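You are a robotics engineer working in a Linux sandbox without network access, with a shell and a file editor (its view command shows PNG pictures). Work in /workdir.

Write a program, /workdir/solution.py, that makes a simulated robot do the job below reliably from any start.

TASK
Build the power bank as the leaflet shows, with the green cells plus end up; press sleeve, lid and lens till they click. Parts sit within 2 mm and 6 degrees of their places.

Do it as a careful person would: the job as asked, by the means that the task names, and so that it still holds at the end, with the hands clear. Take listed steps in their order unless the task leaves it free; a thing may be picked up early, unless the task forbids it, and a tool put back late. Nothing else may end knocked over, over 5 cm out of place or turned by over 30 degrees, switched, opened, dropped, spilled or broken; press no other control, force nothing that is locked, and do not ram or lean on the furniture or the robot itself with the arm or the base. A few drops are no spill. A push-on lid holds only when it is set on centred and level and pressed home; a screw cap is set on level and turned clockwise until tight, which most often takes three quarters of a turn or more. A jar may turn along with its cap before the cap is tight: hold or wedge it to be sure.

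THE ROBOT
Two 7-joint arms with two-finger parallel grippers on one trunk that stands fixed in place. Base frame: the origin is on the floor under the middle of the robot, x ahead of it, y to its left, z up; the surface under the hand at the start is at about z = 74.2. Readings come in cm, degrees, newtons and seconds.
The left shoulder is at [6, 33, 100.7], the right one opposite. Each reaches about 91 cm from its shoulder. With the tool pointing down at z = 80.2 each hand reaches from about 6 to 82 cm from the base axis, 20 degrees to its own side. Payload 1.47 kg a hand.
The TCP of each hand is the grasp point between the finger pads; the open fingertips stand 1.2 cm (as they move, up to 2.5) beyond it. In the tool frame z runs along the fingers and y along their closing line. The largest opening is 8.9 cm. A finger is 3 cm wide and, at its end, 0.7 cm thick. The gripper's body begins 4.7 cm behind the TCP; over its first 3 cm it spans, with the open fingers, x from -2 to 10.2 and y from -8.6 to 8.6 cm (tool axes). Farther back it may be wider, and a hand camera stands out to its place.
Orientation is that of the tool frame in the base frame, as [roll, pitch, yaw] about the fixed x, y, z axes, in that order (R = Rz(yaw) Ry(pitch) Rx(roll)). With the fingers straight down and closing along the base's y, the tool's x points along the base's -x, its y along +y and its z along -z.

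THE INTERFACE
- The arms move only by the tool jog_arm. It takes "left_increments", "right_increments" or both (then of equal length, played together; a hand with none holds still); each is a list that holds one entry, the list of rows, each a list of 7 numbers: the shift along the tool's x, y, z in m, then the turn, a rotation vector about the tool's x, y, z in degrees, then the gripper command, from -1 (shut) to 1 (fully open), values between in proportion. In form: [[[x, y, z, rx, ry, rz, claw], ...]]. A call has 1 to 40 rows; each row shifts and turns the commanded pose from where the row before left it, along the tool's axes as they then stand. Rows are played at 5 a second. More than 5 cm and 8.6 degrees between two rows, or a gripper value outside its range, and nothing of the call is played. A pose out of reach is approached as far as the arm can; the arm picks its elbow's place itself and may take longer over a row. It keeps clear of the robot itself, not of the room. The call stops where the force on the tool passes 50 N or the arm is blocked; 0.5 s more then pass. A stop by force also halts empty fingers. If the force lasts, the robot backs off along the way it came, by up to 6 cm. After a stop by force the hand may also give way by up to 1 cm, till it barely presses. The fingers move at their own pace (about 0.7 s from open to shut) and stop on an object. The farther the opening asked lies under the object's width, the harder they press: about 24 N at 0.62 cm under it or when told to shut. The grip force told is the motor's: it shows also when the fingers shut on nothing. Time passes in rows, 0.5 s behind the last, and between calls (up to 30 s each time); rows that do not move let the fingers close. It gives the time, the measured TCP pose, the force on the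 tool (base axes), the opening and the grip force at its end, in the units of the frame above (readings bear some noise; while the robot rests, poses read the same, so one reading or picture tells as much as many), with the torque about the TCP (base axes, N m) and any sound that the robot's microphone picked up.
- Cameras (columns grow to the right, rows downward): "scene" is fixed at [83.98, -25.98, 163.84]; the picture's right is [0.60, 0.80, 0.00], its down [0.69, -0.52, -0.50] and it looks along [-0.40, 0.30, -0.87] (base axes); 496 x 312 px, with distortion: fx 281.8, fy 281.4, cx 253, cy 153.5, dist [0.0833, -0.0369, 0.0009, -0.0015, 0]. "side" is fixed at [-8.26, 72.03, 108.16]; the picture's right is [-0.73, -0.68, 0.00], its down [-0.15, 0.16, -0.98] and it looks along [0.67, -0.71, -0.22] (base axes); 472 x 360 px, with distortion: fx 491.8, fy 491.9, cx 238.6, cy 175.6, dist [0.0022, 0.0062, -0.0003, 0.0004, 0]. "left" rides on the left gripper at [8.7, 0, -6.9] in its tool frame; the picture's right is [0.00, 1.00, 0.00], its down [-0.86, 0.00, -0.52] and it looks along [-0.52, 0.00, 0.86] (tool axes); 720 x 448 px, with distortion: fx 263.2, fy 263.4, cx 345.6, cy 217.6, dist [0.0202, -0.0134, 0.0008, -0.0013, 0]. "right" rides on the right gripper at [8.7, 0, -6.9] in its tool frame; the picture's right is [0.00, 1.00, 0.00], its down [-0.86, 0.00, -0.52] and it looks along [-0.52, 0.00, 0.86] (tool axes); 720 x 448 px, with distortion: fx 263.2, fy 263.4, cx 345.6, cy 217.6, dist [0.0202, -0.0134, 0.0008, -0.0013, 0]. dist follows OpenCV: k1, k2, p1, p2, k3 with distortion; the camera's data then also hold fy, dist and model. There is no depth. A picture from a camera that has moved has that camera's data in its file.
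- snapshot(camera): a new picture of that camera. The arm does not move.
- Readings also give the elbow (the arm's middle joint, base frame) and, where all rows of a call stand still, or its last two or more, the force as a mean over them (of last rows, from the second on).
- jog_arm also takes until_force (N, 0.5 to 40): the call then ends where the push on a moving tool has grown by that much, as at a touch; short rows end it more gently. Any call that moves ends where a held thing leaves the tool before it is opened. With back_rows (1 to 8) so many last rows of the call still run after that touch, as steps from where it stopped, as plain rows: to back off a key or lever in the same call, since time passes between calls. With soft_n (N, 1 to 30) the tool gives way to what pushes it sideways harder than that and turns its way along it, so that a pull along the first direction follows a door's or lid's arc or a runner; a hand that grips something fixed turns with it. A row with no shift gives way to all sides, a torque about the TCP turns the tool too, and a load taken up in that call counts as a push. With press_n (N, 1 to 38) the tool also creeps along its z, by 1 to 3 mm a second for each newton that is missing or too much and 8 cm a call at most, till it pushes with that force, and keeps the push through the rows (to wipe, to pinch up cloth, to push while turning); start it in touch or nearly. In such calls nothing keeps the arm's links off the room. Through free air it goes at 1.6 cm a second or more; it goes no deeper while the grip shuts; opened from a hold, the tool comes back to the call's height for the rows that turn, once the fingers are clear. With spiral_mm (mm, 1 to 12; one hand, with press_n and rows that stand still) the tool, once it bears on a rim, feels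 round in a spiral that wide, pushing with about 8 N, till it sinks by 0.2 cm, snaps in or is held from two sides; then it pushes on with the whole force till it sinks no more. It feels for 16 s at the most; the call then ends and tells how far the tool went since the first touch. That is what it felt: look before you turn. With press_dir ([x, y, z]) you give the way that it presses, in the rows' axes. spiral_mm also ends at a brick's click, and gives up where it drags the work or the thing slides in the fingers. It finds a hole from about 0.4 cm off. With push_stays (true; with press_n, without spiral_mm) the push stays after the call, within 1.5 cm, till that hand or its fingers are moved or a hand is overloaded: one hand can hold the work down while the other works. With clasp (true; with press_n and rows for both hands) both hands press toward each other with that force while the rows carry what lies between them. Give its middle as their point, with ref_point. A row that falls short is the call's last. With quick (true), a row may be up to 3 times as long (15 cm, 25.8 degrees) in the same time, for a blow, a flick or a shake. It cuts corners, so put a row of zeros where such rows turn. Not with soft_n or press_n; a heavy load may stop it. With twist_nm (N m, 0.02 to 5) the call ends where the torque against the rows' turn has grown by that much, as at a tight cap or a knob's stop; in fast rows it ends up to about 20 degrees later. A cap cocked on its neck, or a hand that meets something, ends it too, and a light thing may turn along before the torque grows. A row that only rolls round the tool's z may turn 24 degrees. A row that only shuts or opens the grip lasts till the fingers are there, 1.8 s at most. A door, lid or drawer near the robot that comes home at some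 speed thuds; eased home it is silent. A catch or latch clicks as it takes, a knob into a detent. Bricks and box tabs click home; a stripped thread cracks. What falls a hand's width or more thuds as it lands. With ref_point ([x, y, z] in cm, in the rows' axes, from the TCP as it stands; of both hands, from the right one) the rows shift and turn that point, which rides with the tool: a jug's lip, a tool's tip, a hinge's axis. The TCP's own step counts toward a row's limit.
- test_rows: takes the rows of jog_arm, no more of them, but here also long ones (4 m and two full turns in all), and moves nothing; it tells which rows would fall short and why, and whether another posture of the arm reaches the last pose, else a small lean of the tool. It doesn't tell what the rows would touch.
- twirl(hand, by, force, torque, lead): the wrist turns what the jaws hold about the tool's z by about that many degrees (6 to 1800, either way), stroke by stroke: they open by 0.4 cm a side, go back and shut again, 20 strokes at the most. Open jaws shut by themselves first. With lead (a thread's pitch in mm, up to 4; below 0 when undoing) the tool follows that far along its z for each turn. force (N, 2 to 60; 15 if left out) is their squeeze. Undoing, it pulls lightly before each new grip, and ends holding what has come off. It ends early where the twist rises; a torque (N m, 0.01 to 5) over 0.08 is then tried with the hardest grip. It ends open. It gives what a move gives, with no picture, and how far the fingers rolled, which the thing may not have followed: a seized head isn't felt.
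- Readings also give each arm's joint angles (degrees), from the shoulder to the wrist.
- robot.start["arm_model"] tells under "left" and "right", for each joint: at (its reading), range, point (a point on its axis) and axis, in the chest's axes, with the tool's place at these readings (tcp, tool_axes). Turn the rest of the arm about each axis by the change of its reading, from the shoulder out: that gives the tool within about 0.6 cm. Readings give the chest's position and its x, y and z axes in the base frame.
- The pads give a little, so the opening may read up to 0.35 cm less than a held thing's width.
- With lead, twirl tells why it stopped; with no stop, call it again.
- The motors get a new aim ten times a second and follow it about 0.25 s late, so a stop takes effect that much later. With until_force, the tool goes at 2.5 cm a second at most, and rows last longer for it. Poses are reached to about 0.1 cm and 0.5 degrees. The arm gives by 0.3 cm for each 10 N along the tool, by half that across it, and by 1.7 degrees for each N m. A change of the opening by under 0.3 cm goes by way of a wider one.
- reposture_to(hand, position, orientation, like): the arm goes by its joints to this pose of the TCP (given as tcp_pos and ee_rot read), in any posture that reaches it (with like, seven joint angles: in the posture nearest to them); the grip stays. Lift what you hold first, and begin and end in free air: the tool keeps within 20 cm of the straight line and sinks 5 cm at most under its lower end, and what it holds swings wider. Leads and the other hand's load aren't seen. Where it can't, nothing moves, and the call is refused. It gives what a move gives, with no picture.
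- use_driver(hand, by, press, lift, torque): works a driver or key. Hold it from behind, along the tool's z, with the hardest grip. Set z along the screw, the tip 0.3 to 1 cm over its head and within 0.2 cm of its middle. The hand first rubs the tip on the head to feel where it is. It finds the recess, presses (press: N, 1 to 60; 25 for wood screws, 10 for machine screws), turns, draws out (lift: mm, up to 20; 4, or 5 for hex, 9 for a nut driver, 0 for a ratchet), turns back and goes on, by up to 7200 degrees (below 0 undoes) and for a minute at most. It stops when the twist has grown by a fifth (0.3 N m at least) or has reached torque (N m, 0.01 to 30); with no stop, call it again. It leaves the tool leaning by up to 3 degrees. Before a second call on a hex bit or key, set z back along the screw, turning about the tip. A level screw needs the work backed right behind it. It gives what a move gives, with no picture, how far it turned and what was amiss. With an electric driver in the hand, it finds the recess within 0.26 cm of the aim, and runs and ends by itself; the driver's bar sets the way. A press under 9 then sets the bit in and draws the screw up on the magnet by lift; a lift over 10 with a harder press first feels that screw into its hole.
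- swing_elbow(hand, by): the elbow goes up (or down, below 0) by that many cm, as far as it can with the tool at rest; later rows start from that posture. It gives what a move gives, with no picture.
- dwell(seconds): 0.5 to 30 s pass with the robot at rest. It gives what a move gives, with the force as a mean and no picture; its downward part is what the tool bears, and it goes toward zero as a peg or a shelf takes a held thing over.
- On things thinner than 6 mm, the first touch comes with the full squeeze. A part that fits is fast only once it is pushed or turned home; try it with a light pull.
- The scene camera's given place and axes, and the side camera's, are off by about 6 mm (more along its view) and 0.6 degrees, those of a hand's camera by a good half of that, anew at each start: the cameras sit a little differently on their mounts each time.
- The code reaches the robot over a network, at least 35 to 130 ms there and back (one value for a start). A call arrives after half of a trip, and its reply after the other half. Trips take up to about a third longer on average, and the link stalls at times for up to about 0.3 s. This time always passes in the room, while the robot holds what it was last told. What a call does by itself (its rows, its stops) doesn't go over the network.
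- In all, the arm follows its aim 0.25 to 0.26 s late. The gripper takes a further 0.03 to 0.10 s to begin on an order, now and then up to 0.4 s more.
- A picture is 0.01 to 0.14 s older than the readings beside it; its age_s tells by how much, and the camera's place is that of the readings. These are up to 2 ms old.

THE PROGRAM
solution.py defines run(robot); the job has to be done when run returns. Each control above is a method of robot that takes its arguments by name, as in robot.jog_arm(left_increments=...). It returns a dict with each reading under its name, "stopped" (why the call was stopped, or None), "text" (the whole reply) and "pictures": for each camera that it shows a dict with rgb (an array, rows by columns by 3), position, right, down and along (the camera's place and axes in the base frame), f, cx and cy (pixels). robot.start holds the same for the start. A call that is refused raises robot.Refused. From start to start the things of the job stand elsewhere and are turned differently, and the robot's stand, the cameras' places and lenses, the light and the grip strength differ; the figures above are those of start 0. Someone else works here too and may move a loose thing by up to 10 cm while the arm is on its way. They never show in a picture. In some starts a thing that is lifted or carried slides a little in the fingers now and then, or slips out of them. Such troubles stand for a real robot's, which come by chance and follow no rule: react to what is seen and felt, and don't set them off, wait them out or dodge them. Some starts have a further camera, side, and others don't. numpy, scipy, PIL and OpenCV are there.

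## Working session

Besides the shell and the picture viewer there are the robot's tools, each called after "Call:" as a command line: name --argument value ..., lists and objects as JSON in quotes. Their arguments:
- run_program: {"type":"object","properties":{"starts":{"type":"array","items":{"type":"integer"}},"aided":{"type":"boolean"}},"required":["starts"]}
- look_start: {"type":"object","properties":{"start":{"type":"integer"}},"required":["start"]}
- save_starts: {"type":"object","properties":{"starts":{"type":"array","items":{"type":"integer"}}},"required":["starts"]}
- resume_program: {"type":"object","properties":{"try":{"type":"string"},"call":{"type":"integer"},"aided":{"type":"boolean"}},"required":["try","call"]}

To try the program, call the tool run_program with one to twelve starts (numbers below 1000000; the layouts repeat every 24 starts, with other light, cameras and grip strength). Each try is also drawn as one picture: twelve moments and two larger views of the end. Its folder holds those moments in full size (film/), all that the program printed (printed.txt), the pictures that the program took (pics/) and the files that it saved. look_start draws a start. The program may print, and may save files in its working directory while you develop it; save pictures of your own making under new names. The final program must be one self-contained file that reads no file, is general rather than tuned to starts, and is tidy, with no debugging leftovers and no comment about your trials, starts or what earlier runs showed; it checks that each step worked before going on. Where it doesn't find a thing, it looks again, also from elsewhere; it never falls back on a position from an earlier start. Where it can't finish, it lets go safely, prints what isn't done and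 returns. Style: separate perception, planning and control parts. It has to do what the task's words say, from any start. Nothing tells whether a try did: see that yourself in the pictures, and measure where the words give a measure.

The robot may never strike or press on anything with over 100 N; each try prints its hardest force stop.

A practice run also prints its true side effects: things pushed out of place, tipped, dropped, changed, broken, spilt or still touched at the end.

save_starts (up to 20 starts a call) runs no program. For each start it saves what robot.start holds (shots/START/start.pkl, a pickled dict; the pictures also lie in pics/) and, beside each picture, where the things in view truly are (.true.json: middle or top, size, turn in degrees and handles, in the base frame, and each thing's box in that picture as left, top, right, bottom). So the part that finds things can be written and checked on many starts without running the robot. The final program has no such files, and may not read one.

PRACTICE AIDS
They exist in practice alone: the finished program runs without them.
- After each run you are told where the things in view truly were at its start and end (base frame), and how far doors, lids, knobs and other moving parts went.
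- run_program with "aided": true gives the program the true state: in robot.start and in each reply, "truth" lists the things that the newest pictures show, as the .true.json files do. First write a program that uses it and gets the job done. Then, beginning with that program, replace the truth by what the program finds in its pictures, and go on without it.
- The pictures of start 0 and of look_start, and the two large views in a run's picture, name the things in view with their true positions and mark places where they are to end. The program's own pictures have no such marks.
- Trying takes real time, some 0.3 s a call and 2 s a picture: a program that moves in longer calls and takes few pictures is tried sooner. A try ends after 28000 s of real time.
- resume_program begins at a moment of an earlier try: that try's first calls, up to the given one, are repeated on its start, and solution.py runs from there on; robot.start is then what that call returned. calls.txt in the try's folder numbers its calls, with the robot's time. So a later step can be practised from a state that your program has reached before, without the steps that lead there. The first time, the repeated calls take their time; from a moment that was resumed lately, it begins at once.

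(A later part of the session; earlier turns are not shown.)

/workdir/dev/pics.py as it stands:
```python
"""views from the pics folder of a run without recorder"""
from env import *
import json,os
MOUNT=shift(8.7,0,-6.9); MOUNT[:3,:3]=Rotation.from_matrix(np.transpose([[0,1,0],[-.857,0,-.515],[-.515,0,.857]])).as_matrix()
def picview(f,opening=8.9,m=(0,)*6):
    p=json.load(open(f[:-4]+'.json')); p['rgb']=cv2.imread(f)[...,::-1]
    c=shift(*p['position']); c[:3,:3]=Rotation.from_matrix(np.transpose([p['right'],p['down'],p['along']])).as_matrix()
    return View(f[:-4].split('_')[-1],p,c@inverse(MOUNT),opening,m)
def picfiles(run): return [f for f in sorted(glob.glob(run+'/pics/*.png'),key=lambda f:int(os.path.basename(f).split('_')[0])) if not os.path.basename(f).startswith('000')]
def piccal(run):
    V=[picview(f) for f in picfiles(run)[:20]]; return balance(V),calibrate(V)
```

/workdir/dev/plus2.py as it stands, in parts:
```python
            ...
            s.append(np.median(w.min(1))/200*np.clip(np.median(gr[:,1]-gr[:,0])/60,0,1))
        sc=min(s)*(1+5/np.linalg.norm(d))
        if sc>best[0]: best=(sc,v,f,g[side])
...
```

```bash
cd /workdir && cat src/j_task.py
```

```text
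class Builder:
    """Carries out the planner's moves, looking before and after each of them.

    It gives up after `PATIENCE` troubles in a row with no further part built in, and sooner
    if a part is nowhere to be seen.
    """

    PATIENCE = 10

    def __init__(self, robot):
        chest = shift(*robot.start["chest position"])
        chest[:3, :3] = np.transpose(robot.start["chest axes"])
        self.ear = Ear()
        self.arms = {side: Arm(robot, side, self.ear) for side in SIDES}
        self.scene = Scene()
        self.planner = Planner(self.scene, {side: Kinematics(robot.start["arm_model"][side], chest)
                                            for side in SIDES})

    # Getting about

    def room(self, arm):
        if self.scene.mat is not None:
            return self.planner.room(arm.load and arm.load.thing)
        return None

    def points(self, arm):
        return arm.load.points if arm.load else finger_points(round(arm.opening, 1))

    def rise(self, arm, stride=3.0):
        """Lifts the hand straight up, clear of all things. Part of the way may only ease a push."""
        room = self.room(arm)
        goal = room.raised(arm.pose, self.points(arm)) if room else arm.pose
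        for _ in range(3):
            if goal[2, 3] > arm.pose[2, 3] + 0.3:
                arm.glide(goal, stride)

    def travel(self, arm, goal):
        """Takes a hand over the table to a tool pose; the other hand gets out of the way first."""
        for other in self.arms.values():
            park = PARKS[other.side]
            if other is not arm and np.linalg.norm(other.pose[:3, 3] - park[:3, 3]) > 2:
                self.fly(other, park)
        self.fly(arm, goal)

    def fly(self, arm, goal):
        self.rise(arm)
        route = self.planner.route(arm.side, arm.joints, goal, self.room(arm), self.points(arm))
        if not route:
            raise Trouble("a place is out of the arm's reach")
        for joints in route[:-1]:
            self.hop(arm, joints)
        self.hop(arm, route[-1], goal)

    def hop(self, arm, joints, goal=None, halvings=2):
        """Takes an arm to a posture; a way that the robot refuses is tried in shorter pieces."""
        goal = self.planner.arms[arm.side].forward(joints)[0] if goal is None else goal
        try:
            arm.fly(goal, joints)
        except Refusal:
            if halvings:
                self.hop(arm, (arm.joints + joints) / 2, None, halvings - 1)
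                self.hop(arm, joints, goal, halvings - 1)
            else:
                arm.go(goal)

    # Looking

    def tour(self, viewpoints):
        """Pictures from those of the given tool poses that can be reached."""
        views = []
        for side, tool in sorted(viewpoints, key=lambda viewpoint: SIDES[viewpoint[0]]):
            try:
                self.rise(self.arms[side])
                self.arms[side].open(WIDE)
                self.travel(self.arms[side], tool)
                views.append(self.arms[side].look())
            except Trouble as trouble:
                print(f"Leaving out a view: {trouble}.")
        return views

    def survey(self):
        """Looks the table over, and again from near by at what is missing or in doubt."""
        views = self.tour(SURVEY)
        if len(views) < len(SURVEY) / 3:
            raise Trouble("too little of the table could be seen")
        if self.scene.mat is None:
            gains, mounts = balance(views), calibrate(views)
            for side in gains:
                self.arms[side].gain, self.arms[side].mount = gains[side], mounts[side]
        self.scene.read(views)
        if self.scene.missing():
            low, high = self.scene.mat
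            points = grid(np.linspace(low[0] + 2, high[0], 3),
                          np.linspace(low[1] - 4, high[1] + 8, 5), [GROUND]).reshape(-1, 3)
            views += self.close_views([(point, (40, -140)) for point in points])
            self.scene.read(views)
        if self.scene.doubtful:
            views += self.close_views([
                (thing.middle, yaw_of(thing.pose @ ON_END) + np.array([90, -90, 0, 180]))
                for thing in self.scene.doubtful])
            self.scene.read(views)

    def close_views(self, spots):
        """Pictures of some points, each from its own yaws."""
        return self.tour([view for spot in spots for view in self.planner.viewpoints(*spot)])

    def check_around(self, view, point, apart_from=None):
        gone = self.scene.gone(view, point, apart_from)
        if gone:
            raise Trouble(f"the {gone.shape.name} is no longer where it was")

    def find_again(self, thing, views):
        """Measures a loose part anew in some fresh views. If they disagree, the last one counts."""
        views = self.scene.screened(thing, views)
        seen = remeasure(thing, views)
        last = follow(seen, views[-1:])
        if np.linalg.norm(last.middle - seen.middle) > 0.3 and last.quality > seen.quality + 0.1:
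            seen = last
        if seen.quality < 0.36 or refuted(seen, views[-1]) and not thing.fallen:
            raise Trouble(f"the {thing.shape.name} does not show where it should be")
        thing.pose = seen.pose

    def find_in_hand(self, arm, view, carried=True, needed=True):
        """Measures how the part lies in the fingers, if that shows. Returns it as a thing."""
        load, shape = arm.load, arm.load.thing.shape
        pose, quality = seen_in_hand(shape, load.grasp.squared(load.pose), view, carried)
        if quality > 0.35:
            load.pose = pose
        elif needed:
            raise Trouble(f"the {shape.name} does not show in the fingers as it should")
        return Thing(shape, arm.held)

    def find_bank(self, guide, views):
        """Measures one part of the bank, and moves the whole bank with it."""
        views = self.scene.screened(guide, views)
        seen = follow(guide, views)
        if seen.quality < 0.4 or refuted(seen, views[-1]):
            raise Trouble("the bank does not show where it should be")
        self.scene.move_bank(seen.pose @ inverse(guide.pose))
        guide.pose = seen.pose

    # Handling

    def approach(self, arm, move):
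        """Comes down close over a part, measuring it on the way. Returns the views of it."""
        thing, grasp, room = move.thing, move.grasp, self.planner.room(move.thing)
        self.rise(arm)
        arm.open(grasp.opening)
        tool, views = thing.pose @ grasp.tool, []
        if tool[2, 2] > -0.9:
            views = self.tour(itertools.islice(self.planner.viewpoints(
                thing.middle, yaw_of(tool) + np.array([180, 90, -90, 0])), 1))
            arm.open(grasp.opening)
        self.travel(arm, room.raised(tool, grasp.fingers))
        views.append(arm.look())
        self.check_around(views[0], thing.middle)
        self.find_again(thing, views)
        tool = thing.pose @ grasp.tool
        depth = thing.hull[:, 2].max() + 1.0 - place(tool, grasp.fingers)[:, 2].min()
        arm.align(tool, np.zeros(3), 0.15)
        if arm.sink(arm.pose[2, 3] - tool[2, 3] - depth, 0.5, 5):
            raise Trouble(f"something is in the way to the {thing.shape.name}")
        views.append(arm.look())
        self.find_again(thing, views)
        return views

    def take(self, arm, thing, grasp):
        """Grips the part under the hand and lifts it."""
        tool = thing.pose @ grasp.tool
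        arm.align(tool, fingertip(grasp.width) * Z, 0.05)
        arm.sink(arm.pose[2, 3] - tool[2, 3], 0.25, 4)
        if arm.pose[2, 3] > tool[2, 3] + 0.3:
            raise Trouble(f"the fingers did not get down round the {thing.shape.name}")
        arm.shut()
        if abs(arm.opening - grasp.width + 0.1) > 0.3:
            raise Trouble(f"the fingers did not close on the {thing.shape.name} as they should")
        arm.load = Load(thing, grasp, grasp.squared(inverse(arm.pose) @ thing.pose), arm.opening)
        view = self.scene.screened(thing, [arm.look()])[0]
        self.find_in_hand(arm, view, carried=False, needed=False)
        self.rise(arm, 1.5)

    def let_go(self, arm, pose):
        """Leaves the part, which should then settle at a pose."""
        load = arm.load
        load.thing.pose, load.thing.views = pose, []
        arm.open(load.grasp.opening)
        self.rise(arm, 1.5)

    def set_down(self, arm, goal):
        """Stands the part in the hand on the mat."""
        thing = arm.load.thing
        self.carry_over(arm, goal)
        view = arm.look()
        view = view.without([self.find_in_hand(arm, view, needed=False)])
        self.check_around(view, goal[:3, 3], thing)
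        if self.lower_towards(arm, goal):
            self.scene.add_clutter(place(goal, thing.shape.cloud))
            raise Trouble(f"something is in the way of the {thing.shape.name}")
        self.land(arm, goal)

    def put_away(self, arm):
        """Sets the part in a hand down at a free place; failing that, right under the hand."""
        load = arm.load
        grasp = replace(load.grasp, tool=inverse(load.pose))
        goal = self.planner.refuge(arm.side, load.thing, grasp, arm.held)
        try:
            self.carry_over(arm, goal)
        except Trouble:
            if not arm.load:
                raise
            goal = shift(z=GROUND - place(arm.held, load.thing.shape.hull)[:, 2].min()) @ arm.held
        self.lower_towards(arm, goal)
        self.land(arm, goal)

    def carry_over(self, arm, goal):
        self.travel(arm, self.room(arm).raised(goal @ inverse(arm.load.pose), arm.load.points))

    def lower_towards(self, arm, goal):
        """Lowers the part in the hand to just over a pose. Returns whether it met anything."""
        tool = goal @ inverse(arm.load.pose)
        arm.align(tool, arm.load.pose[:3, 3], 0.15)
        return arm.sink(arm.pose[2, 3] - tool[2, 3] - 0.8, 0.5, 5)

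    def land(self, arm, goal):
        """Eases the part down till it bears, and leaves it there."""
        arm.sink(1.6, 0.1, 2.5)
        self.let_go(arm, slid(Thing(arm.load.thing.shape, goal), arm.held))

    def tool_for(self, arm, step, height):
        """The tool pose that holds the part so high over its seat, turned as little as need be."""
        seat = fitting(step.shape, self.scene.seat(step), arm.held)
        return shift(z=height) @ seat @ inverse(arm.load.pose)

    def height(self, arm, step):
        return arm.held[2, 3] - self.scene.seat(step)[2, 3]

    def aim(self, arm, step, tool):
        """Measures the bank and the held part from two places, ending close over the bank."""
        self.travel(arm, self.planner.overlook(arm.side, self.room(arm), tool, arm.load.points))
        view = arm.look()
        views = [view.behind([self.find_in_hand(arm, view)])]
        self.find_bank(self.scene.guide(step), views)
        top = max(thing.hull[:, 2].max() for thing in self.scene.built.values())
        tool = self.tool_for(arm, step, top + 0.9 - self.scene.seat(step)[2, 3])
        arm.go(arm.level_with(tool))
        arm.go(tool, 1.5)
        view = arm.look()
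        views.append(view.behind([self.find_in_hand(arm, view)]))
        self.find_bank(self.scene.guide(step), views)

    def caught(self, step):
        return self.ear.catches >= step.catches

    def arrived(self, arm, step):
        if step.catches:
            return self.caught(step)
        return self.height(arm, step) < step.drop + (0.3 if step.drop else 0.14)

    def enter(self, arm, step):
        """Lowers the part into its place, feeling past any rim. Returns whether it got there."""
        point = arm.load.pose[:3, 3]
        arm.align(self.tool_for(arm, step, 0), point, 0.1)
        if arm.sink(self.height(arm, step) - step.entry - 0.25, 0.3, 3):
            return False
        arm.align(self.tool_for(arm, step, 0), point, 0.04)
        arm.sink(self.height(arm, step) - (step.drop or -0.4), 0.1 if step.entry < 3 else 0.15, 3)
        if not self.arrived(arm, step) and step.entry < 1:
            self.find_in_hand(arm, arm.look())
        for attempt in range(3):
            if not self.caught(step) and self.height(arm, step) < 0.27:
                arm.sink(self.height(arm, step) + 0.9, 0.08, step.force)
            if step.feel and attempt < 2 and not self.arrived(arm, step):
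                arm.feel(step.force)
        if step.drop and self.height(arm, step) < step.drop - 0.3:
            arm.glide(shift(z=step.drop - self.height(arm, step)) @ arm.pose, 0.3)
        return self.arrived(arm, step) or step.catches > 0 and self.height(arm, step) < 0.3

    def build_in(self, arm, move):
        """Takes the part in the hand to its seat, presses it home and checks that it sits there."""
        step, load = move.step, arm.load
        for _ in range(4):
            self.aim(arm, step, move.goal @ inverse(load.pose))
            if self.enter(arm, step):
                break
            arm.glide(shift(z=2) @ arm.pose, 0.5)
            self.rise(arm, 1.5)
        else:
            raise Trouble(f"the {step.shape.name} does not go into its place")
        self.let_go(arm, self.tool_for(arm, step, 0) @ load.pose)
        if not self.caught(step):
            arm = self.press_home(step, load.thing)
        self.inspect(arm, step, load.thing)

    def press_home(self, step, thing):
        """Presses on the part in a step's place till the catches hold. Returns the arm that did."""
        opening = 2 * step.shape.half[1] - 0.8
        side, tool = self.planner.pressing(step, opening)
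        arm = self.arms[side]
        self.rise(arm)
        arm.open(opening)
        self.travel(arm, self.room(arm).raised(tool, self.points(arm)))
        self.find_bank(self.scene.guide(step) if step.shape.round else thing, [arm.look()])
        thing.pose = fitting(step.shape, self.scene.seat(step), thing.pose)
        tool = self.planner.pressing(step, opening, [side])[1]
        for force in (26, 30, 34):
            arm.align(tool, np.zeros(3), 0.15)
            arm.sink(arm.pose[2, 3] - tool[2, 3] - 0.7, 0.4, 3)
            arm.align(tool, np.zeros(3), 0.08)
            arm.sink(1.2, 0.15, 3)
            arm.press(force)
            down = abs(arm.pose[2, 3] - tool[2, 3]) < 0.15
            self.rise(arm, 1.5)
            if self.caught(step):
                return arm
        if not down:
            raise Trouble(f"the {step.shape.name} does not click home")
        print(f"The {step.shape.name} is pressed down to its place, but no click was heard.")
        self.ear.catches = step.catches
        return arm

    def inspect(self, arm, step, thing):
        """Looks at a part in its place from two sides; if it sits well, it counts as built in."""
        views = [arm.look()] + self.tour(itertools.islice(self.planner.viewpoints(
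            thing.middle, yaw_of(arm.pose) + np.array([-70, 70, 0, -110, 110]), [arm.side]), 1))
        if step.drop:
            self.find_bank(self.scene.foot, [view.behind([thing]) for view in views])
            thing.pose = untwisted(self.scene.seat(step), thing.pose)
        seen = fit(step.shape, thing.pose, self.scene.screened(thing, views))
        pose = slid(thing, untwisted(seen.pose, thing.pose) if step.shape.round else seen.pose)
        if not step.drop and apart(pose, thing.pose) > 0.2:
            self.scene.move_bank(pose @ inverse(thing.pose))
        if seen.quality < 0.4 or not self.scene.sits(step, seen):
            raise Trouble(f"the {step.shape.name} does not sit in its place")
        thing.pose = pose
        self.scene.add(step, thing)

    def adopt(self, step, thing):
        """Finishes a step whose part was found lying in its place."""
        thing.pose = slid(Thing(step.shape, self.scene.seat(step)), thing.pose)
        if step.catches:
            self.inspect(self.press_home(step, thing), step, thing)
        else:
            self.scene.add(step, thing)

    def carry_out(self, move):
        """Makes a move, unless its part turns out to be a cell that stands on its head."""
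        arm, thing = self.arms[move.side], move.thing
        tool, fallen = thing.pose @ move.grasp.tool, thing.fallen
        try:
            views = self.approach(arm, move)
            if thing.shape is CELL and move.step and minus_shows(thing, views):
                thing.pose = thing.pose @ CELL.end_for_end
                return
            self.take(arm, thing, move.grasp)
            tool = move.goal @ move.grasp.tool
            if move.step:
                self.build_in(arm, move)
                return
            self.set_down(arm, move.goal)
            if not fallen:
                self.find_again(thing, [arm.look()])
        except Trouble:
            self.planner.shunned.append((move.side, tool))
            self.scene.upset.add(thing.shape)
            raise
        if fallen:
            self.scene.upset.add(thing.shape)
            self.survey()

    def empty_hands(self):
        """Sets down whatever a hand holds, and lifts the hands clear."""
        for arm in self.arms.values():
            if arm.load:
                self.put_away(arm)
            elif arm.claw == -1:
                arm.open(arm.opening + 0.8)
            self.rise(arm)

    # The job

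    def place_foot(self, foot):
        move = self.planner.to_site(foot)
        if move and (apart(move.goal, foot.pose) > 4 or angle_between(move.goal, foot.pose) > 15):
            self.carry_out(move)
        if tilt_of(foot.pose) > 5:
            raise Trouble("the foot does not stand")
        self.scene.add(STEPS[0], foot)

    def advance(self, step):
        """Does the next thing that a step needs."""
        things = [thing for thing in self.scene.loose if thing.shape is step.shape]
        if not things:
            raise Trouble(f"the {step.shape.name} is not to be found")
        if step.shape is FOOT and not things[0].fallen:
            self.place_foot(things[0])
        elif self.scene.built and (thing := self.scene.in_place(step)):
            self.adopt(step, thing)
        elif move := self.planner.advance(step):
            self.carry_out(move)
        else:
            raise Trouble(f"there is no way to take the {step.shape.name}")

    def work(self):
        """Does the steps that are still open, in their order."""
        attempts = []
        while step := self.scene.next_step():
            if attempts.count(step) == 6:
                raise Trouble(f"the {step.shape.name} was moved about in vain")
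            attempts.append(step)
            self.advance(step)
        if not self.caught(STEPS[-1]):
            self.press_home(STEPS[-1], self.scene.built[STEPS[-1]])

    def withdraw(self):
        """Empties the hands and takes them away from the work."""
        for _ in range(3):
            try:
                self.empty_hands()
                for side, arm in self.arms.items():
                    self.fly(arm, PARKS[side])
                return
            except Trouble as trouble:
                print(f"While withdrawing: {trouble}.")

    def report(self):
        left = [step.shape.name for step in STEPS if step not in self.scene.built]
        if left:
            print(f"Not built in: {', '.join(left)}.")
        elif not self.caught(STEPS[-1]):
            print("All parts are in their places, but not all have clicked home.")
        else:
            print("The power bank is built.")

    def build(self):
        """Works till the bank is built, starting from a new survey after each trouble."""
        fruitless, most = 0, 0
        while fruitless < self.PATIENCE:
            try:
                self.empty_hands()
                self.survey()
                self.work()
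                break
            except Trouble as trouble:
                print(f"Looking again, as {trouble}.")
            if len(self.scene.built) > most:
                fruitless, most = 0, len(self.scene.built)
            fruitless += 3 if self.scene.missing() else 1
        self.withdraw()
        self.report()


def run(robot):
    Builder(robot).build()
```

```bash
cd /workdir && md5sum solution.py && cmp solution.py runs/040_start71/solution.py && echo same && sed -i 's/sc=min(s)\*(1+5\/np.linalg.norm(d))/sc=min(s)*(1+5\/np.linalg.norm(d))*(1 if int(os.path.basename(f).split("_")[0])>250 else 0)/' dev/plus2.py && python dev/plus2.py 040_start66:53.7,-4.8,-88 040_start67:55.0,0.2,-90 040_start68:42.5,-6.8,-90 040_start69:49.4,-6.8,-87 040_start70:43.8,-5.9,-92 040_start71:48.6,15.2,-91; cat runs/03[89]_start*/printed.txt runs/040_start*/printed.txt | sort | uniq -c; grep -n -i -E "#.*(start [0-9]|trial|debug|todo|earlier run)|open\(['\"]|pickle|imwrite|truth" solution.py
```

```text
25275074eb37c1fff599278560131258  solution.py
same
runs/040_start66/pics/534_right.png 0.85
runs/040_start67/pics/323_left.png 0.68
runs/040_start68/pics/337_left.png 0.83
runs/040_start69/pics/381_left.png 0.6
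runs/040_start70/pics/510_left.png 1.09
runs/040_start71/pics/406_left.png 0.81
      1 Looking again, as the board does not show where it should be.
      1 Looking again, as the cap does not show where it should be.
      1 Looking again, as the fingers did not close on the green cell as they should.
      1 Looking again, as the foot has left the fingers.
      4 Looking again, as the green cell has left the fingers.
      2 Looking again, as the lens has left the fingers.
      2 Looking again, as the sleeve has left the fingers.
     18 The power bank is built.
```

View /workdir/dev/m.png

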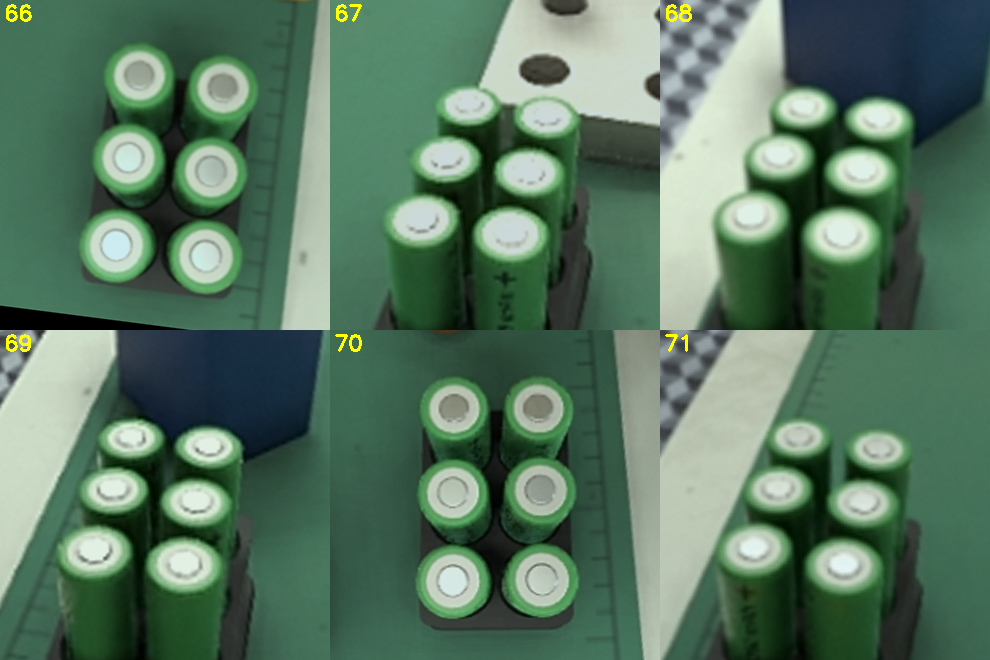

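Call:
run_program --starts '[72,73,74,75,76,77]'

```text
start 72: the program ran to its end; ended at 812 s after 547 calls; force stops 0; side effects: none; picture: runs/041_start72/film.png
truly, at the start (base frame, cm): power bank foot middle [38.9, 12.3, 76.0], turned 82.0 degrees; green cell middle [60.4, 30.2, 77.4], turned -48.0 degrees; green cell middle [38.8, 28.2, 77.4], turned 45.0 degrees; green cell middle [40.8, -4.2, 77.4], turned -129.0 degrees; green cell middle [58.9, 26.4, 77.4], turned 90.0 degrees; green cell middle [66.0, 18.5, 77.4], turned -149.0 degrees; green cell middle [56.7, -14.2, 77.4], turned -176.0 degrees; yellow contact cap middle [61.3, 9.6, 74.9], turned 73.0 degrees; green charger board middle [53.4, -21.6, 74.8], turned -118.0 degrees; blue sleeve middle [37.0, -12.4, 78.0], turned -7.0 degrees; white top lid middle [65.4, -19.3, 74.7], turned -100.0 degrees; orange torch lens middle [51.3, -4.2, 74.9], turned -53.0 degrees; rusty cell middle [49.1, 18.1, 77.9], turned -90.0 degrees; parts stand middle [43.5, -25.0, 74.8], turned -90.0 degrees; rusty cell middle [53.9, 22.9, 77.9], turned -90.0 degrees; cell rack middle [51.5, 20.5, 75.3], turned -90.0 degrees
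truly, at the end (base frame, cm): power bank foot middle [38.7, 5.7, 76.0], turned -89.0 degrees; green cell middle [37.7, 3.4, 78.2], turned 108.0 degrees; green cell middle [39.9, 5.7, 78.2], turned -146.0 degrees; green cell middle [39.8, 7.9, 78.2], turned 16.0 degrees; green cell middle [37.6, 7.8, 78.2], turned -134.0 degrees; green cell middle [37.6, 5.6, 78.2], turned -14.0 degrees; green cell middle [39.9, 3.5, 78.2], turned -10.0 degrees; yellow contact cap middle [38.8, 5.7, 81.4], turned -89.0 degrees; green charger board middle [38.7, 5.7, 82.4], turned -89.0 degrees; blue sleeve middle [38.7, 5.7, 78.9], turned -89.0 degrees; white top lid middle [38.8, 5.7, 82.9], turned -89.0 degrees; orange torch lens middle [39.6, 5.7, 83.6], turned 101.0 degrees; cross screwdriver middle [49.5, 40.0, 75.5], turned 0.0 degrees; parts stand middle [43.5, -25.0, 74.8], turned -90.0 degrees; blue face plate middle [49.5, 52.0, 74.6], turned 0.0 degrees; rusty cell middle [53.9, 22.9, 77.9], turned -90.0 degrees
Looking again, as the lid has left the fingers.
The power bank is built.

start 73: the program ran to its end; ended at 884 s after 549 calls; force stops 0; side effects: none; picture: runs/041_start73/film.png
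truly, at the start (base frame, cm): power bank foot middle [57.7, -8.2, 76.0], turned -61.0 degrees; green cell middle [40.0, 19.7, 77.4], turned -91.0 degrees; green cell middle [46.4, 9.8, 77.4], turned 91.0 degrees; green cell middle [48.4, -20.2, 77.4], turned -118.0 degrees; green cell middle [73.7, 21.5, 77.4], turned -7.0 degrees; green cell middle [66.7, 11.5, 77.4], turned -27.0 degrees; green cell middle [47.5, -1.0, 77.4], turned 54.0 degrees; yellow contact cap middle [64.8, -36.1, 74.9], turned -2.0 degrees; green charger board middle [66.6, -11.8, 74.8], turned 95.0 degrees; blue sleeve middle [60.9, -21.9, 78.0], turned 173.0 degrees; white top lid middle [67.0, 3.3, 74.7], turned -84.0 degrees; orange torch lens middle [39.8, -25.8, 74.9], turned 49.0 degrees; parts stand middle [48.5, -30.0, 74.8], turned -90.0 degrees; rusty cell middle [54.1, 13.1, 77.9], turned -90.0 degrees; rusty cell middle [58.9, 17.9, 77.9], turned -90.0 degrees; cell rack middle [56.5, 15.5, 75.3], turned -90.0 degrees
truly, at the end (base frame, cm): power bank foot middle [53.2, -10.3, 76.0], turned -89.0 degrees; green cell middle [52.1, -10.4, 78.2], turned -104.0 degrees; green cell middle [54.3, -12.5, 78.2], turned 84.0 degrees; green cell middle [54.3, -10.3, 78.2], turned 45.0 degrees; green cell middle [52.1, -12.6, 78.2], turned 137.0 degrees; green cell middle [52.0, -8.1, 78.2], turned -44.0 degrees; green cell middle [54.3, -8.1, 78.2], turned -134.0 degrees; yellow contact cap middle [53.2, -10.3, 81.4], turned -89.0 degrees; green charger board middle [53.2, -10.4, 82.4], turned -89.0 degrees; blue sleeve middle [53.2, -10.3, 78.9], turned -89.0 degrees; white top lid middle [53.2, -10.3, 82.9], turned -89.0 degrees; orange torch lens middle [54.0, -10.3, 83.6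], turned -138.0 degrees; parts stand middle [48.5, -30.0, 74.8], turned -90.0 degrees; cross screwdriver middle [54.5, 35.0, 75.5], turned 0.0 degrees; blue face plate middle [54.5, 47.0, 74.6], turned 0.0 degrees; rusty cell middle [58.9, 17.9, 77.9], turned -90.0 degrees
Looking again, as the cap does not show where it should be.
The power bank is built.

start 74: the program ran to its end; ended at 935 s after 588 calls; force stops 0; side effects: none; picture: runs/041_start74/film.png
truly, at the start (base frame, cm): power bank foot middle [43.5, -0.6, 76.0], turned 95.0 degrees; green cell middle [41.3, 16.5, 77.4], turned -54.0 degrees; green cell middle [48.9, 18.8, 77.9], turned -86.0 degrees; green cell middle [48.8, -21.5, 77.4], turned 109.0 degrees; green cell middle [75.6, 16.1, 74.9], turned 102.0 degrees; green cell middle [59.6, 18.0, 77.4], turned 179.0 degrees; green cell middle [68.1, -6.3, 77.4], turned -88.0 degrees; yellow contact cap middle [37.9, -16.7, 74.9], turned -100.0 degrees; green charger board middle [61.3, -15.3, 74.8], turned 71.0 degrees; blue sleeve middle [58.2, -0.2, 78.0], turned 46.0 degrees; white top lid middle [35.3, -28.7, 74.7], turned 78.0 degrees; orange torch lens middle [64.3, -32.2, 74.9], turned -63.0 degrees; rusty cell middle [49.2, 14.0, 77.9], turned -86.0 degrees; rusty cell middle [53.7, 19.1, 77.9], turned -86.0 degrees; cell rack middle [51.4, 16.6, 75.3], turned -86.0 degrees; parts stand middle [43.5, -30.0, 74.8], turned -90.0 degrees
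truly, at the end (base frame, cm): power bank foot middle [44.1, -2.7, 76.0], turned -91.0 degrees; green cell middle [45.2, -2.8, 78.2], turned 73.0 degrees; green cell middle [45.2, -5.0, 78.2], turned 129.0 degrees; green cell middle [45.3, -0.6, 78.2], turned -92.0 degrees; green cell middle [43.0, -5.0, 78.2], turned -43.0 degrees; green cell middle [43.0, -2.7, 78.2], turned -52.0 degrees; green cell middle [43.1, -0.5, 78.2], turned 81.0 degrees; yellow contact cap middle [44.2, -2.7, 81.4], turned 89.0 degrees; green charger board middle [44.1, -2.8, 82.4], turned -91.0 degrees; blue sleeve middle [44.2, -2.7, 78.9], turned -91.0 degrees; white top lid middle [44.2, -2.7, 82.9], turned -91.0 degrees; orange torch lens middle [45.0, -2.7, 83.6], turned 110.0 degrees; cross screwdriver middle [49.5, 35.0, 75.5], turned 0.0 degrees; parts stand middle [43.5, -30.0, 74.8], turned -90.0 degrees; blue face plate middle [49.5, 47.0, 74.6], turned 0.0 degrees; rusty cell middle [53.7, 19.1, 77.9], turned -86.0 degrees
Looking again, as the board does not sit in its place.
The power bank is built.

start 75: the program ran to its end; ended at 920 s after 568 calls; force stops 0; side effects: none; picture: runs/041_start75/film.png
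truly, at the start (base frame, cm): power bank foot middle [63.4, 8.5, 76.0], turned -164.0 degrees; green cell middle [61.6, 40.1, 74.9], turned 110.0 degrees; green cell middle [50.8, 29.5, 77.4], turned 142.0 degrees; green cell middle [63.4, -9.4, 77.4], turned 102.0 degrees; green cell middle [70.7, 34.5, 77.4], turned -23.0 degrees; green cell middle [78.1, 14.5, 77.4], turned -124.0 degrees; green cell middle [75.3, -5.0, 77.4], turned -71.0 degrees; yellow contact cap middle [49.2, 3.0, 74.9], turned -58.0 degrees; green charger board middle [49.1, 15.3, 74.8], turned 143.0 degrees; blue sleeve middle [67.4, -3.1, 78.0], turned 2.0 degrees; white top lid middle [75.2, -12.1, 74.7], turned -78.0 degrees; orange torch lens middle [51.1, 23.4, 74.9], turned 14.0 degrees; rusty cell middle [59.1, 23.1, 77.9], turned -90.0 degrees; parts stand middle [53.5, -20.0, 74.8], turned -90.0 degrees; rusty cell middle [63.9, 27.9, 77.9], turned -90.0 degrees; cell rack middle [61.5, 25.5, 75.3], turned -90.0 degrees
truly, at the end (base frame, cm): power bank foot middle [54.8, -6.9, 76.0], turned -91.0 degrees; green cell middle [53.7, -9.1, 78.2], turned 101.0 degrees; green cell middle [55.9, -7.0, 78.2], turned -76.0 degrees; green cell middle [55.9, -4.8, 78.2], turned 163.0 degrees; green cell middle [55.9, -9.2, 78.2], turned 143.0 degrees; green cell middle [53.8, -4.7, 78.2], turned 9.0 degrees; green cell middle [53.7, -6.9, 78.2], turned 72.0 degrees; yellow contact cap middle [54.8, -6.9, 81.4], turned 88.0 degrees; green charger board middle [54.9, -6.9, 82.4], turned -92.0 degrees; blue sleeve middle [54.8, -6.9, 78.9], turned -92.0 degrees; white top lid middle [54.8, -6.9, 82.9], turned -92.0 degrees; orange torch lens middle [55.6, -6.9, 83.6], turned -10.0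 degrees; cross screwdriver middle [59.5, 45.0, 75.5], turned 1.0 degrees; rusty cell middle [59.1, 23.1, 77.9], turned -90.0 degrees; parts stand middle [53.5, -20.0, 74.8], turned -90.0 degrees; rusty cell middle [63.9, 27.9, 77.9], turned -90.0 degrees
The power bank is built.

start 76: the program ran to its end; ended at 838 s after 562 calls; force stops 0; side effects: none; picture: runs/041_start76/film.png
truly, at the start (base frame, cm): power bank foot middle [65.6, 14.8, 76.0], turned 53.0 degrees; green cell middle [37.3, 27.7, 77.4], turned 113.0 degrees; green cell middle [45.0, 41.8, 76.4], turned 74.0 degrees; green cell middle [49.1, 10.3, 77.4], turned 146.0 degrees; green cell middle [62.4, 36.7, 77.4], turned 152.0 degrees; green cell middle [58.4, 22.6, 77.4], turned -156.0 degrees; green cell middle [59.5, 3.8, 77.4], turned 100.0 degrees; yellow contact cap middle [48.9, -1.0, 74.9], turned 148.0 degrees; green charger board middle [55.1, -22.2, 74.8], turned -7.0 degrees; blue sleeve middle [61.7, -7.9, 78.0], turned -107.0 degrees; white top lid middle [34.4, -19.5, 74.7], turned -51.0 degrees; orange torch lens middle [63.8, 6.7, 74.9], turned 90.0 degrees; rusty cell middle [49.1, 23.1, 77.9], turned -90.0 degrees; rusty cell middle [53.9, 27.9, 77.9], turned -90.0 degrees; cell rack middle [51.5, 25.5, 75.3], turned -90.0 degrees; parts stand middle [43.5, -20.0, 74.8], turned -90.0 degrees
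truly, at the end (base frame, cm): power bank foot middle [38.3, 8.3, 76.0], turned -89.0 degrees; green cell middle [39.5, 8.3, 78.2], turned -64.0 degrees; green cell middle [37.3, 6.0, 78.2], turned 141.0 degrees; green cell middle [39.4, 10.5, 78.2], turned -44.0 degrees; green cell middle [37.2, 8.2, 78.2], turned -49.0 degrees; green cell middle [37.2, 10.4, 78.2], turned -9.0 degrees; green cell middle [39.5, 6.1, 78.2], turned -100.0 degrees; yellow contact cap middle [38.3, 8.3, 81.4], turned -88.0 degrees; green charger board middle [38.4, 8.3, 82.4], turned -88.0 degrees; blue sleeve middle [38.3, 8.3, 78.9], turned -88.0 degrees; white top lid middle [38.3, 8.3, 82.9], turned -88.0 degrees; orange torch lens middle [39.1, 8.3, 83.6], turned -96.0 degrees; cross screwdriver middle [49.5, 45.0, 75.5], turned 0.0 degrees; rusty cell middle [53.9, 27.9, 77.9], turned -90.0 degrees; rusty cell middle [49.1, 23.1, 77.9], turned -90.0 degrees; parts stand middle [43.5, -20.0, 74.8], turned -90.0 degrees
Looking again, as the cap does not show where it should be.
The power bank is built.

start 77: the program ran to its end; ended at 1169 s after 718 calls; force stops 0; side effects: none; picture: runs/041_start77/film.png
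truly, at the start (base frame, cm): power bank foot middle [52.4, -2.4, 76.0], turned 166.0 degrees; green cell middle [44.8, 30.5, 77.4], turned -12.0 degrees; green cell middle [55.3, 7.4, 77.4], turned 170.0 degrees; green cell middle [61.8, -1.1, 77.4], turned -131.0 degrees; green cell middle [72.0, 29.4, 77.4], turned -126.0 degrees; green cell middle [71.5, 14.8, 75.1], turned 93.0 degrees; green cell middle [64.2, -13.3, 77.4], turned 54.0 degrees; yellow contact cap middle [70.7, -27.2, 74.9], turned 56.0 degrees; green charger board middle [56.4, -12.4, 75.1], turned 145.0 degrees; blue sleeve middle [73.1, 5.6, 78.0], turned -153.0 degrees; white top lid middle [46.8, -29.5, 74.7], turned -175.0 degrees; orange torch lens middle [61.4, 3.1, 74.9], turned 82.0 degrees; parts stand middle [54.7, -18.0, 74.8], turned -116.0 degrees; rusty cell middle [59.6, 19.1, 77.9], turned -84.0 degrees; rusty cell middle [63.9, 24.4, 77.9], turned -84.0 degrees; cell rack middle [61.7, 21.7, 75.3], turned -84.0 degrees
truly, at the end (base frame, cm): power bank foot middle [48.5, -0.7, 76.0], turned -84.0 degrees; green cell middle [47.1, 1.3, 78.2], turned 134.0 degrees; green cell middle [49.3, 1.6, 78.2], turned -39.0 degrees; green cell middle [49.5, -0.6, 78.2], turned 18.0 degrees; green cell middle [47.4, -0.9, 78.2], turned 68.0 degrees; green cell middle [47.6, -3.1, 78.2], turned -43.0 degrees; green cell middle [49.8, -2.8, 78.2], turned -151.0 degrees; yellow contact cap middle [48.5, -0.7, 81.4], turned -84.0 degrees; green charger board middle [48.5, -0.7, 82.4], turned -84.0 degrees; blue sleeve middle [48.5, -0.7, 78.9], turned -84.0 degrees; white top lid middle [48.5, -0.7, 82.9], turned -84.0 degrees; orange torch lens middle [49.3, -0.6, 83.6], turned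 -84.0 degrees; cross screwdriver middle [59.5, 40.0, 75.5], turned 0.0 degrees; blue face plate middle [59.5, 52.0, 74.6], turned 0.0 degrees; parts stand middle [54.7, -18.0, 74.8], turned -116.0 degrees; rusty cell middle [59.6, 19.1, 77.9], turned -84.0 degrees
Looking again, as the board does not go into its place.
The power bank is built.
```

```bash
cd /workdir && cmp solution.py runs/041_start77/solution.py && cmp solution.py runs/038_start54/solution.py && echo same && python dev/plus2.py 041_start72:38.7,5.7,-89 041_start73:53.2,-10.3,-89 041_start74:44.2,-2.7,-91 041_start75:54.8,-6.9,-92 041_start76:38.3,8.3,-88 041_start77:48.5,-0.7,-84; cat runs/03[89]_start*/printed.txt runs/04[01]_start*/printed.txt | sort | uniq -c; echo; grep -l "left the fingers" runs/03[89]_start*/printed.txt runs/04[01]_start*/printed.txt; echo; grep -E "Looking" runs/03[89]_start*/printed.txt runs/04[01]_start*/printed.txt | grep -v "left the fingers"
```

```text
same
runs/041_start72/pics/345_left.png 1.2
runs/041_start73/pics/427_right.png 1.17
runs/041_start74/pics/410_right.png 0.71
runs/041_start75/pics/419_right.png 1.09
runs/041_start76/pics/364_right.png 0.96
runs/041_start77/pics/393_left.png 0.89
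      1 Looking again, as the board does not go into its place.
      1 Looking again, as the board does not show where it should be.
      1 Looking again, as the board does not sit in its place.
      3 Looking again, as the cap does not show where it should be.
      1 Looking again, as the fingers did not close on the green cell as they should.
      1 Looking again, as the foot has left the fingers.
      4 Looking again, as the green cell has left the fingers.
      2 Looking again, as the lens has left the fingers.
      1 Looking again, as the lid has left the fingers.
      2 Looking again, as the sleeve has left the fingers.
     24 The power bank is built.

runs/038_start55/printed.txt
runs/039_start63/printed.txt
runs/039_start64/printed.txt
runs/040_start66/printed.txt
runs/040_start70/printed.txt
runs/041_start72/printed.txt

runs/038_start59/printed.txt:Looking again, as the cap does not show where it should be.
runs/039_start65/printed.txt:Looking again, as the fingers did not close on the green cell as they should.
runs/040_start68/printed.txt:Looking again, as the board does not show where it should be.
runs/041_start73/printed.txt:Looking again, as the cap does not show where it should be.
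runs/041_start74/printed.txt:Looking again, as the board does not sit in its place.
runs/041_start76/printed.txt:Looking again, as the cap does not show where it should be.
runs/041_start77/printed.txt:Looking again, as the board does not go into its place.
```

View /workdir/dev/m.png

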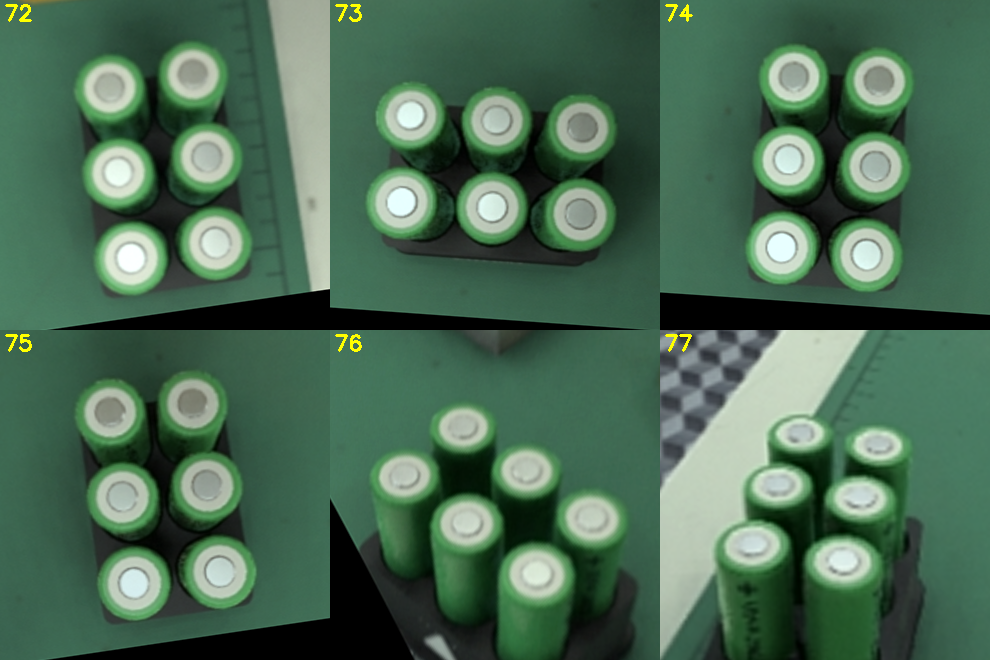

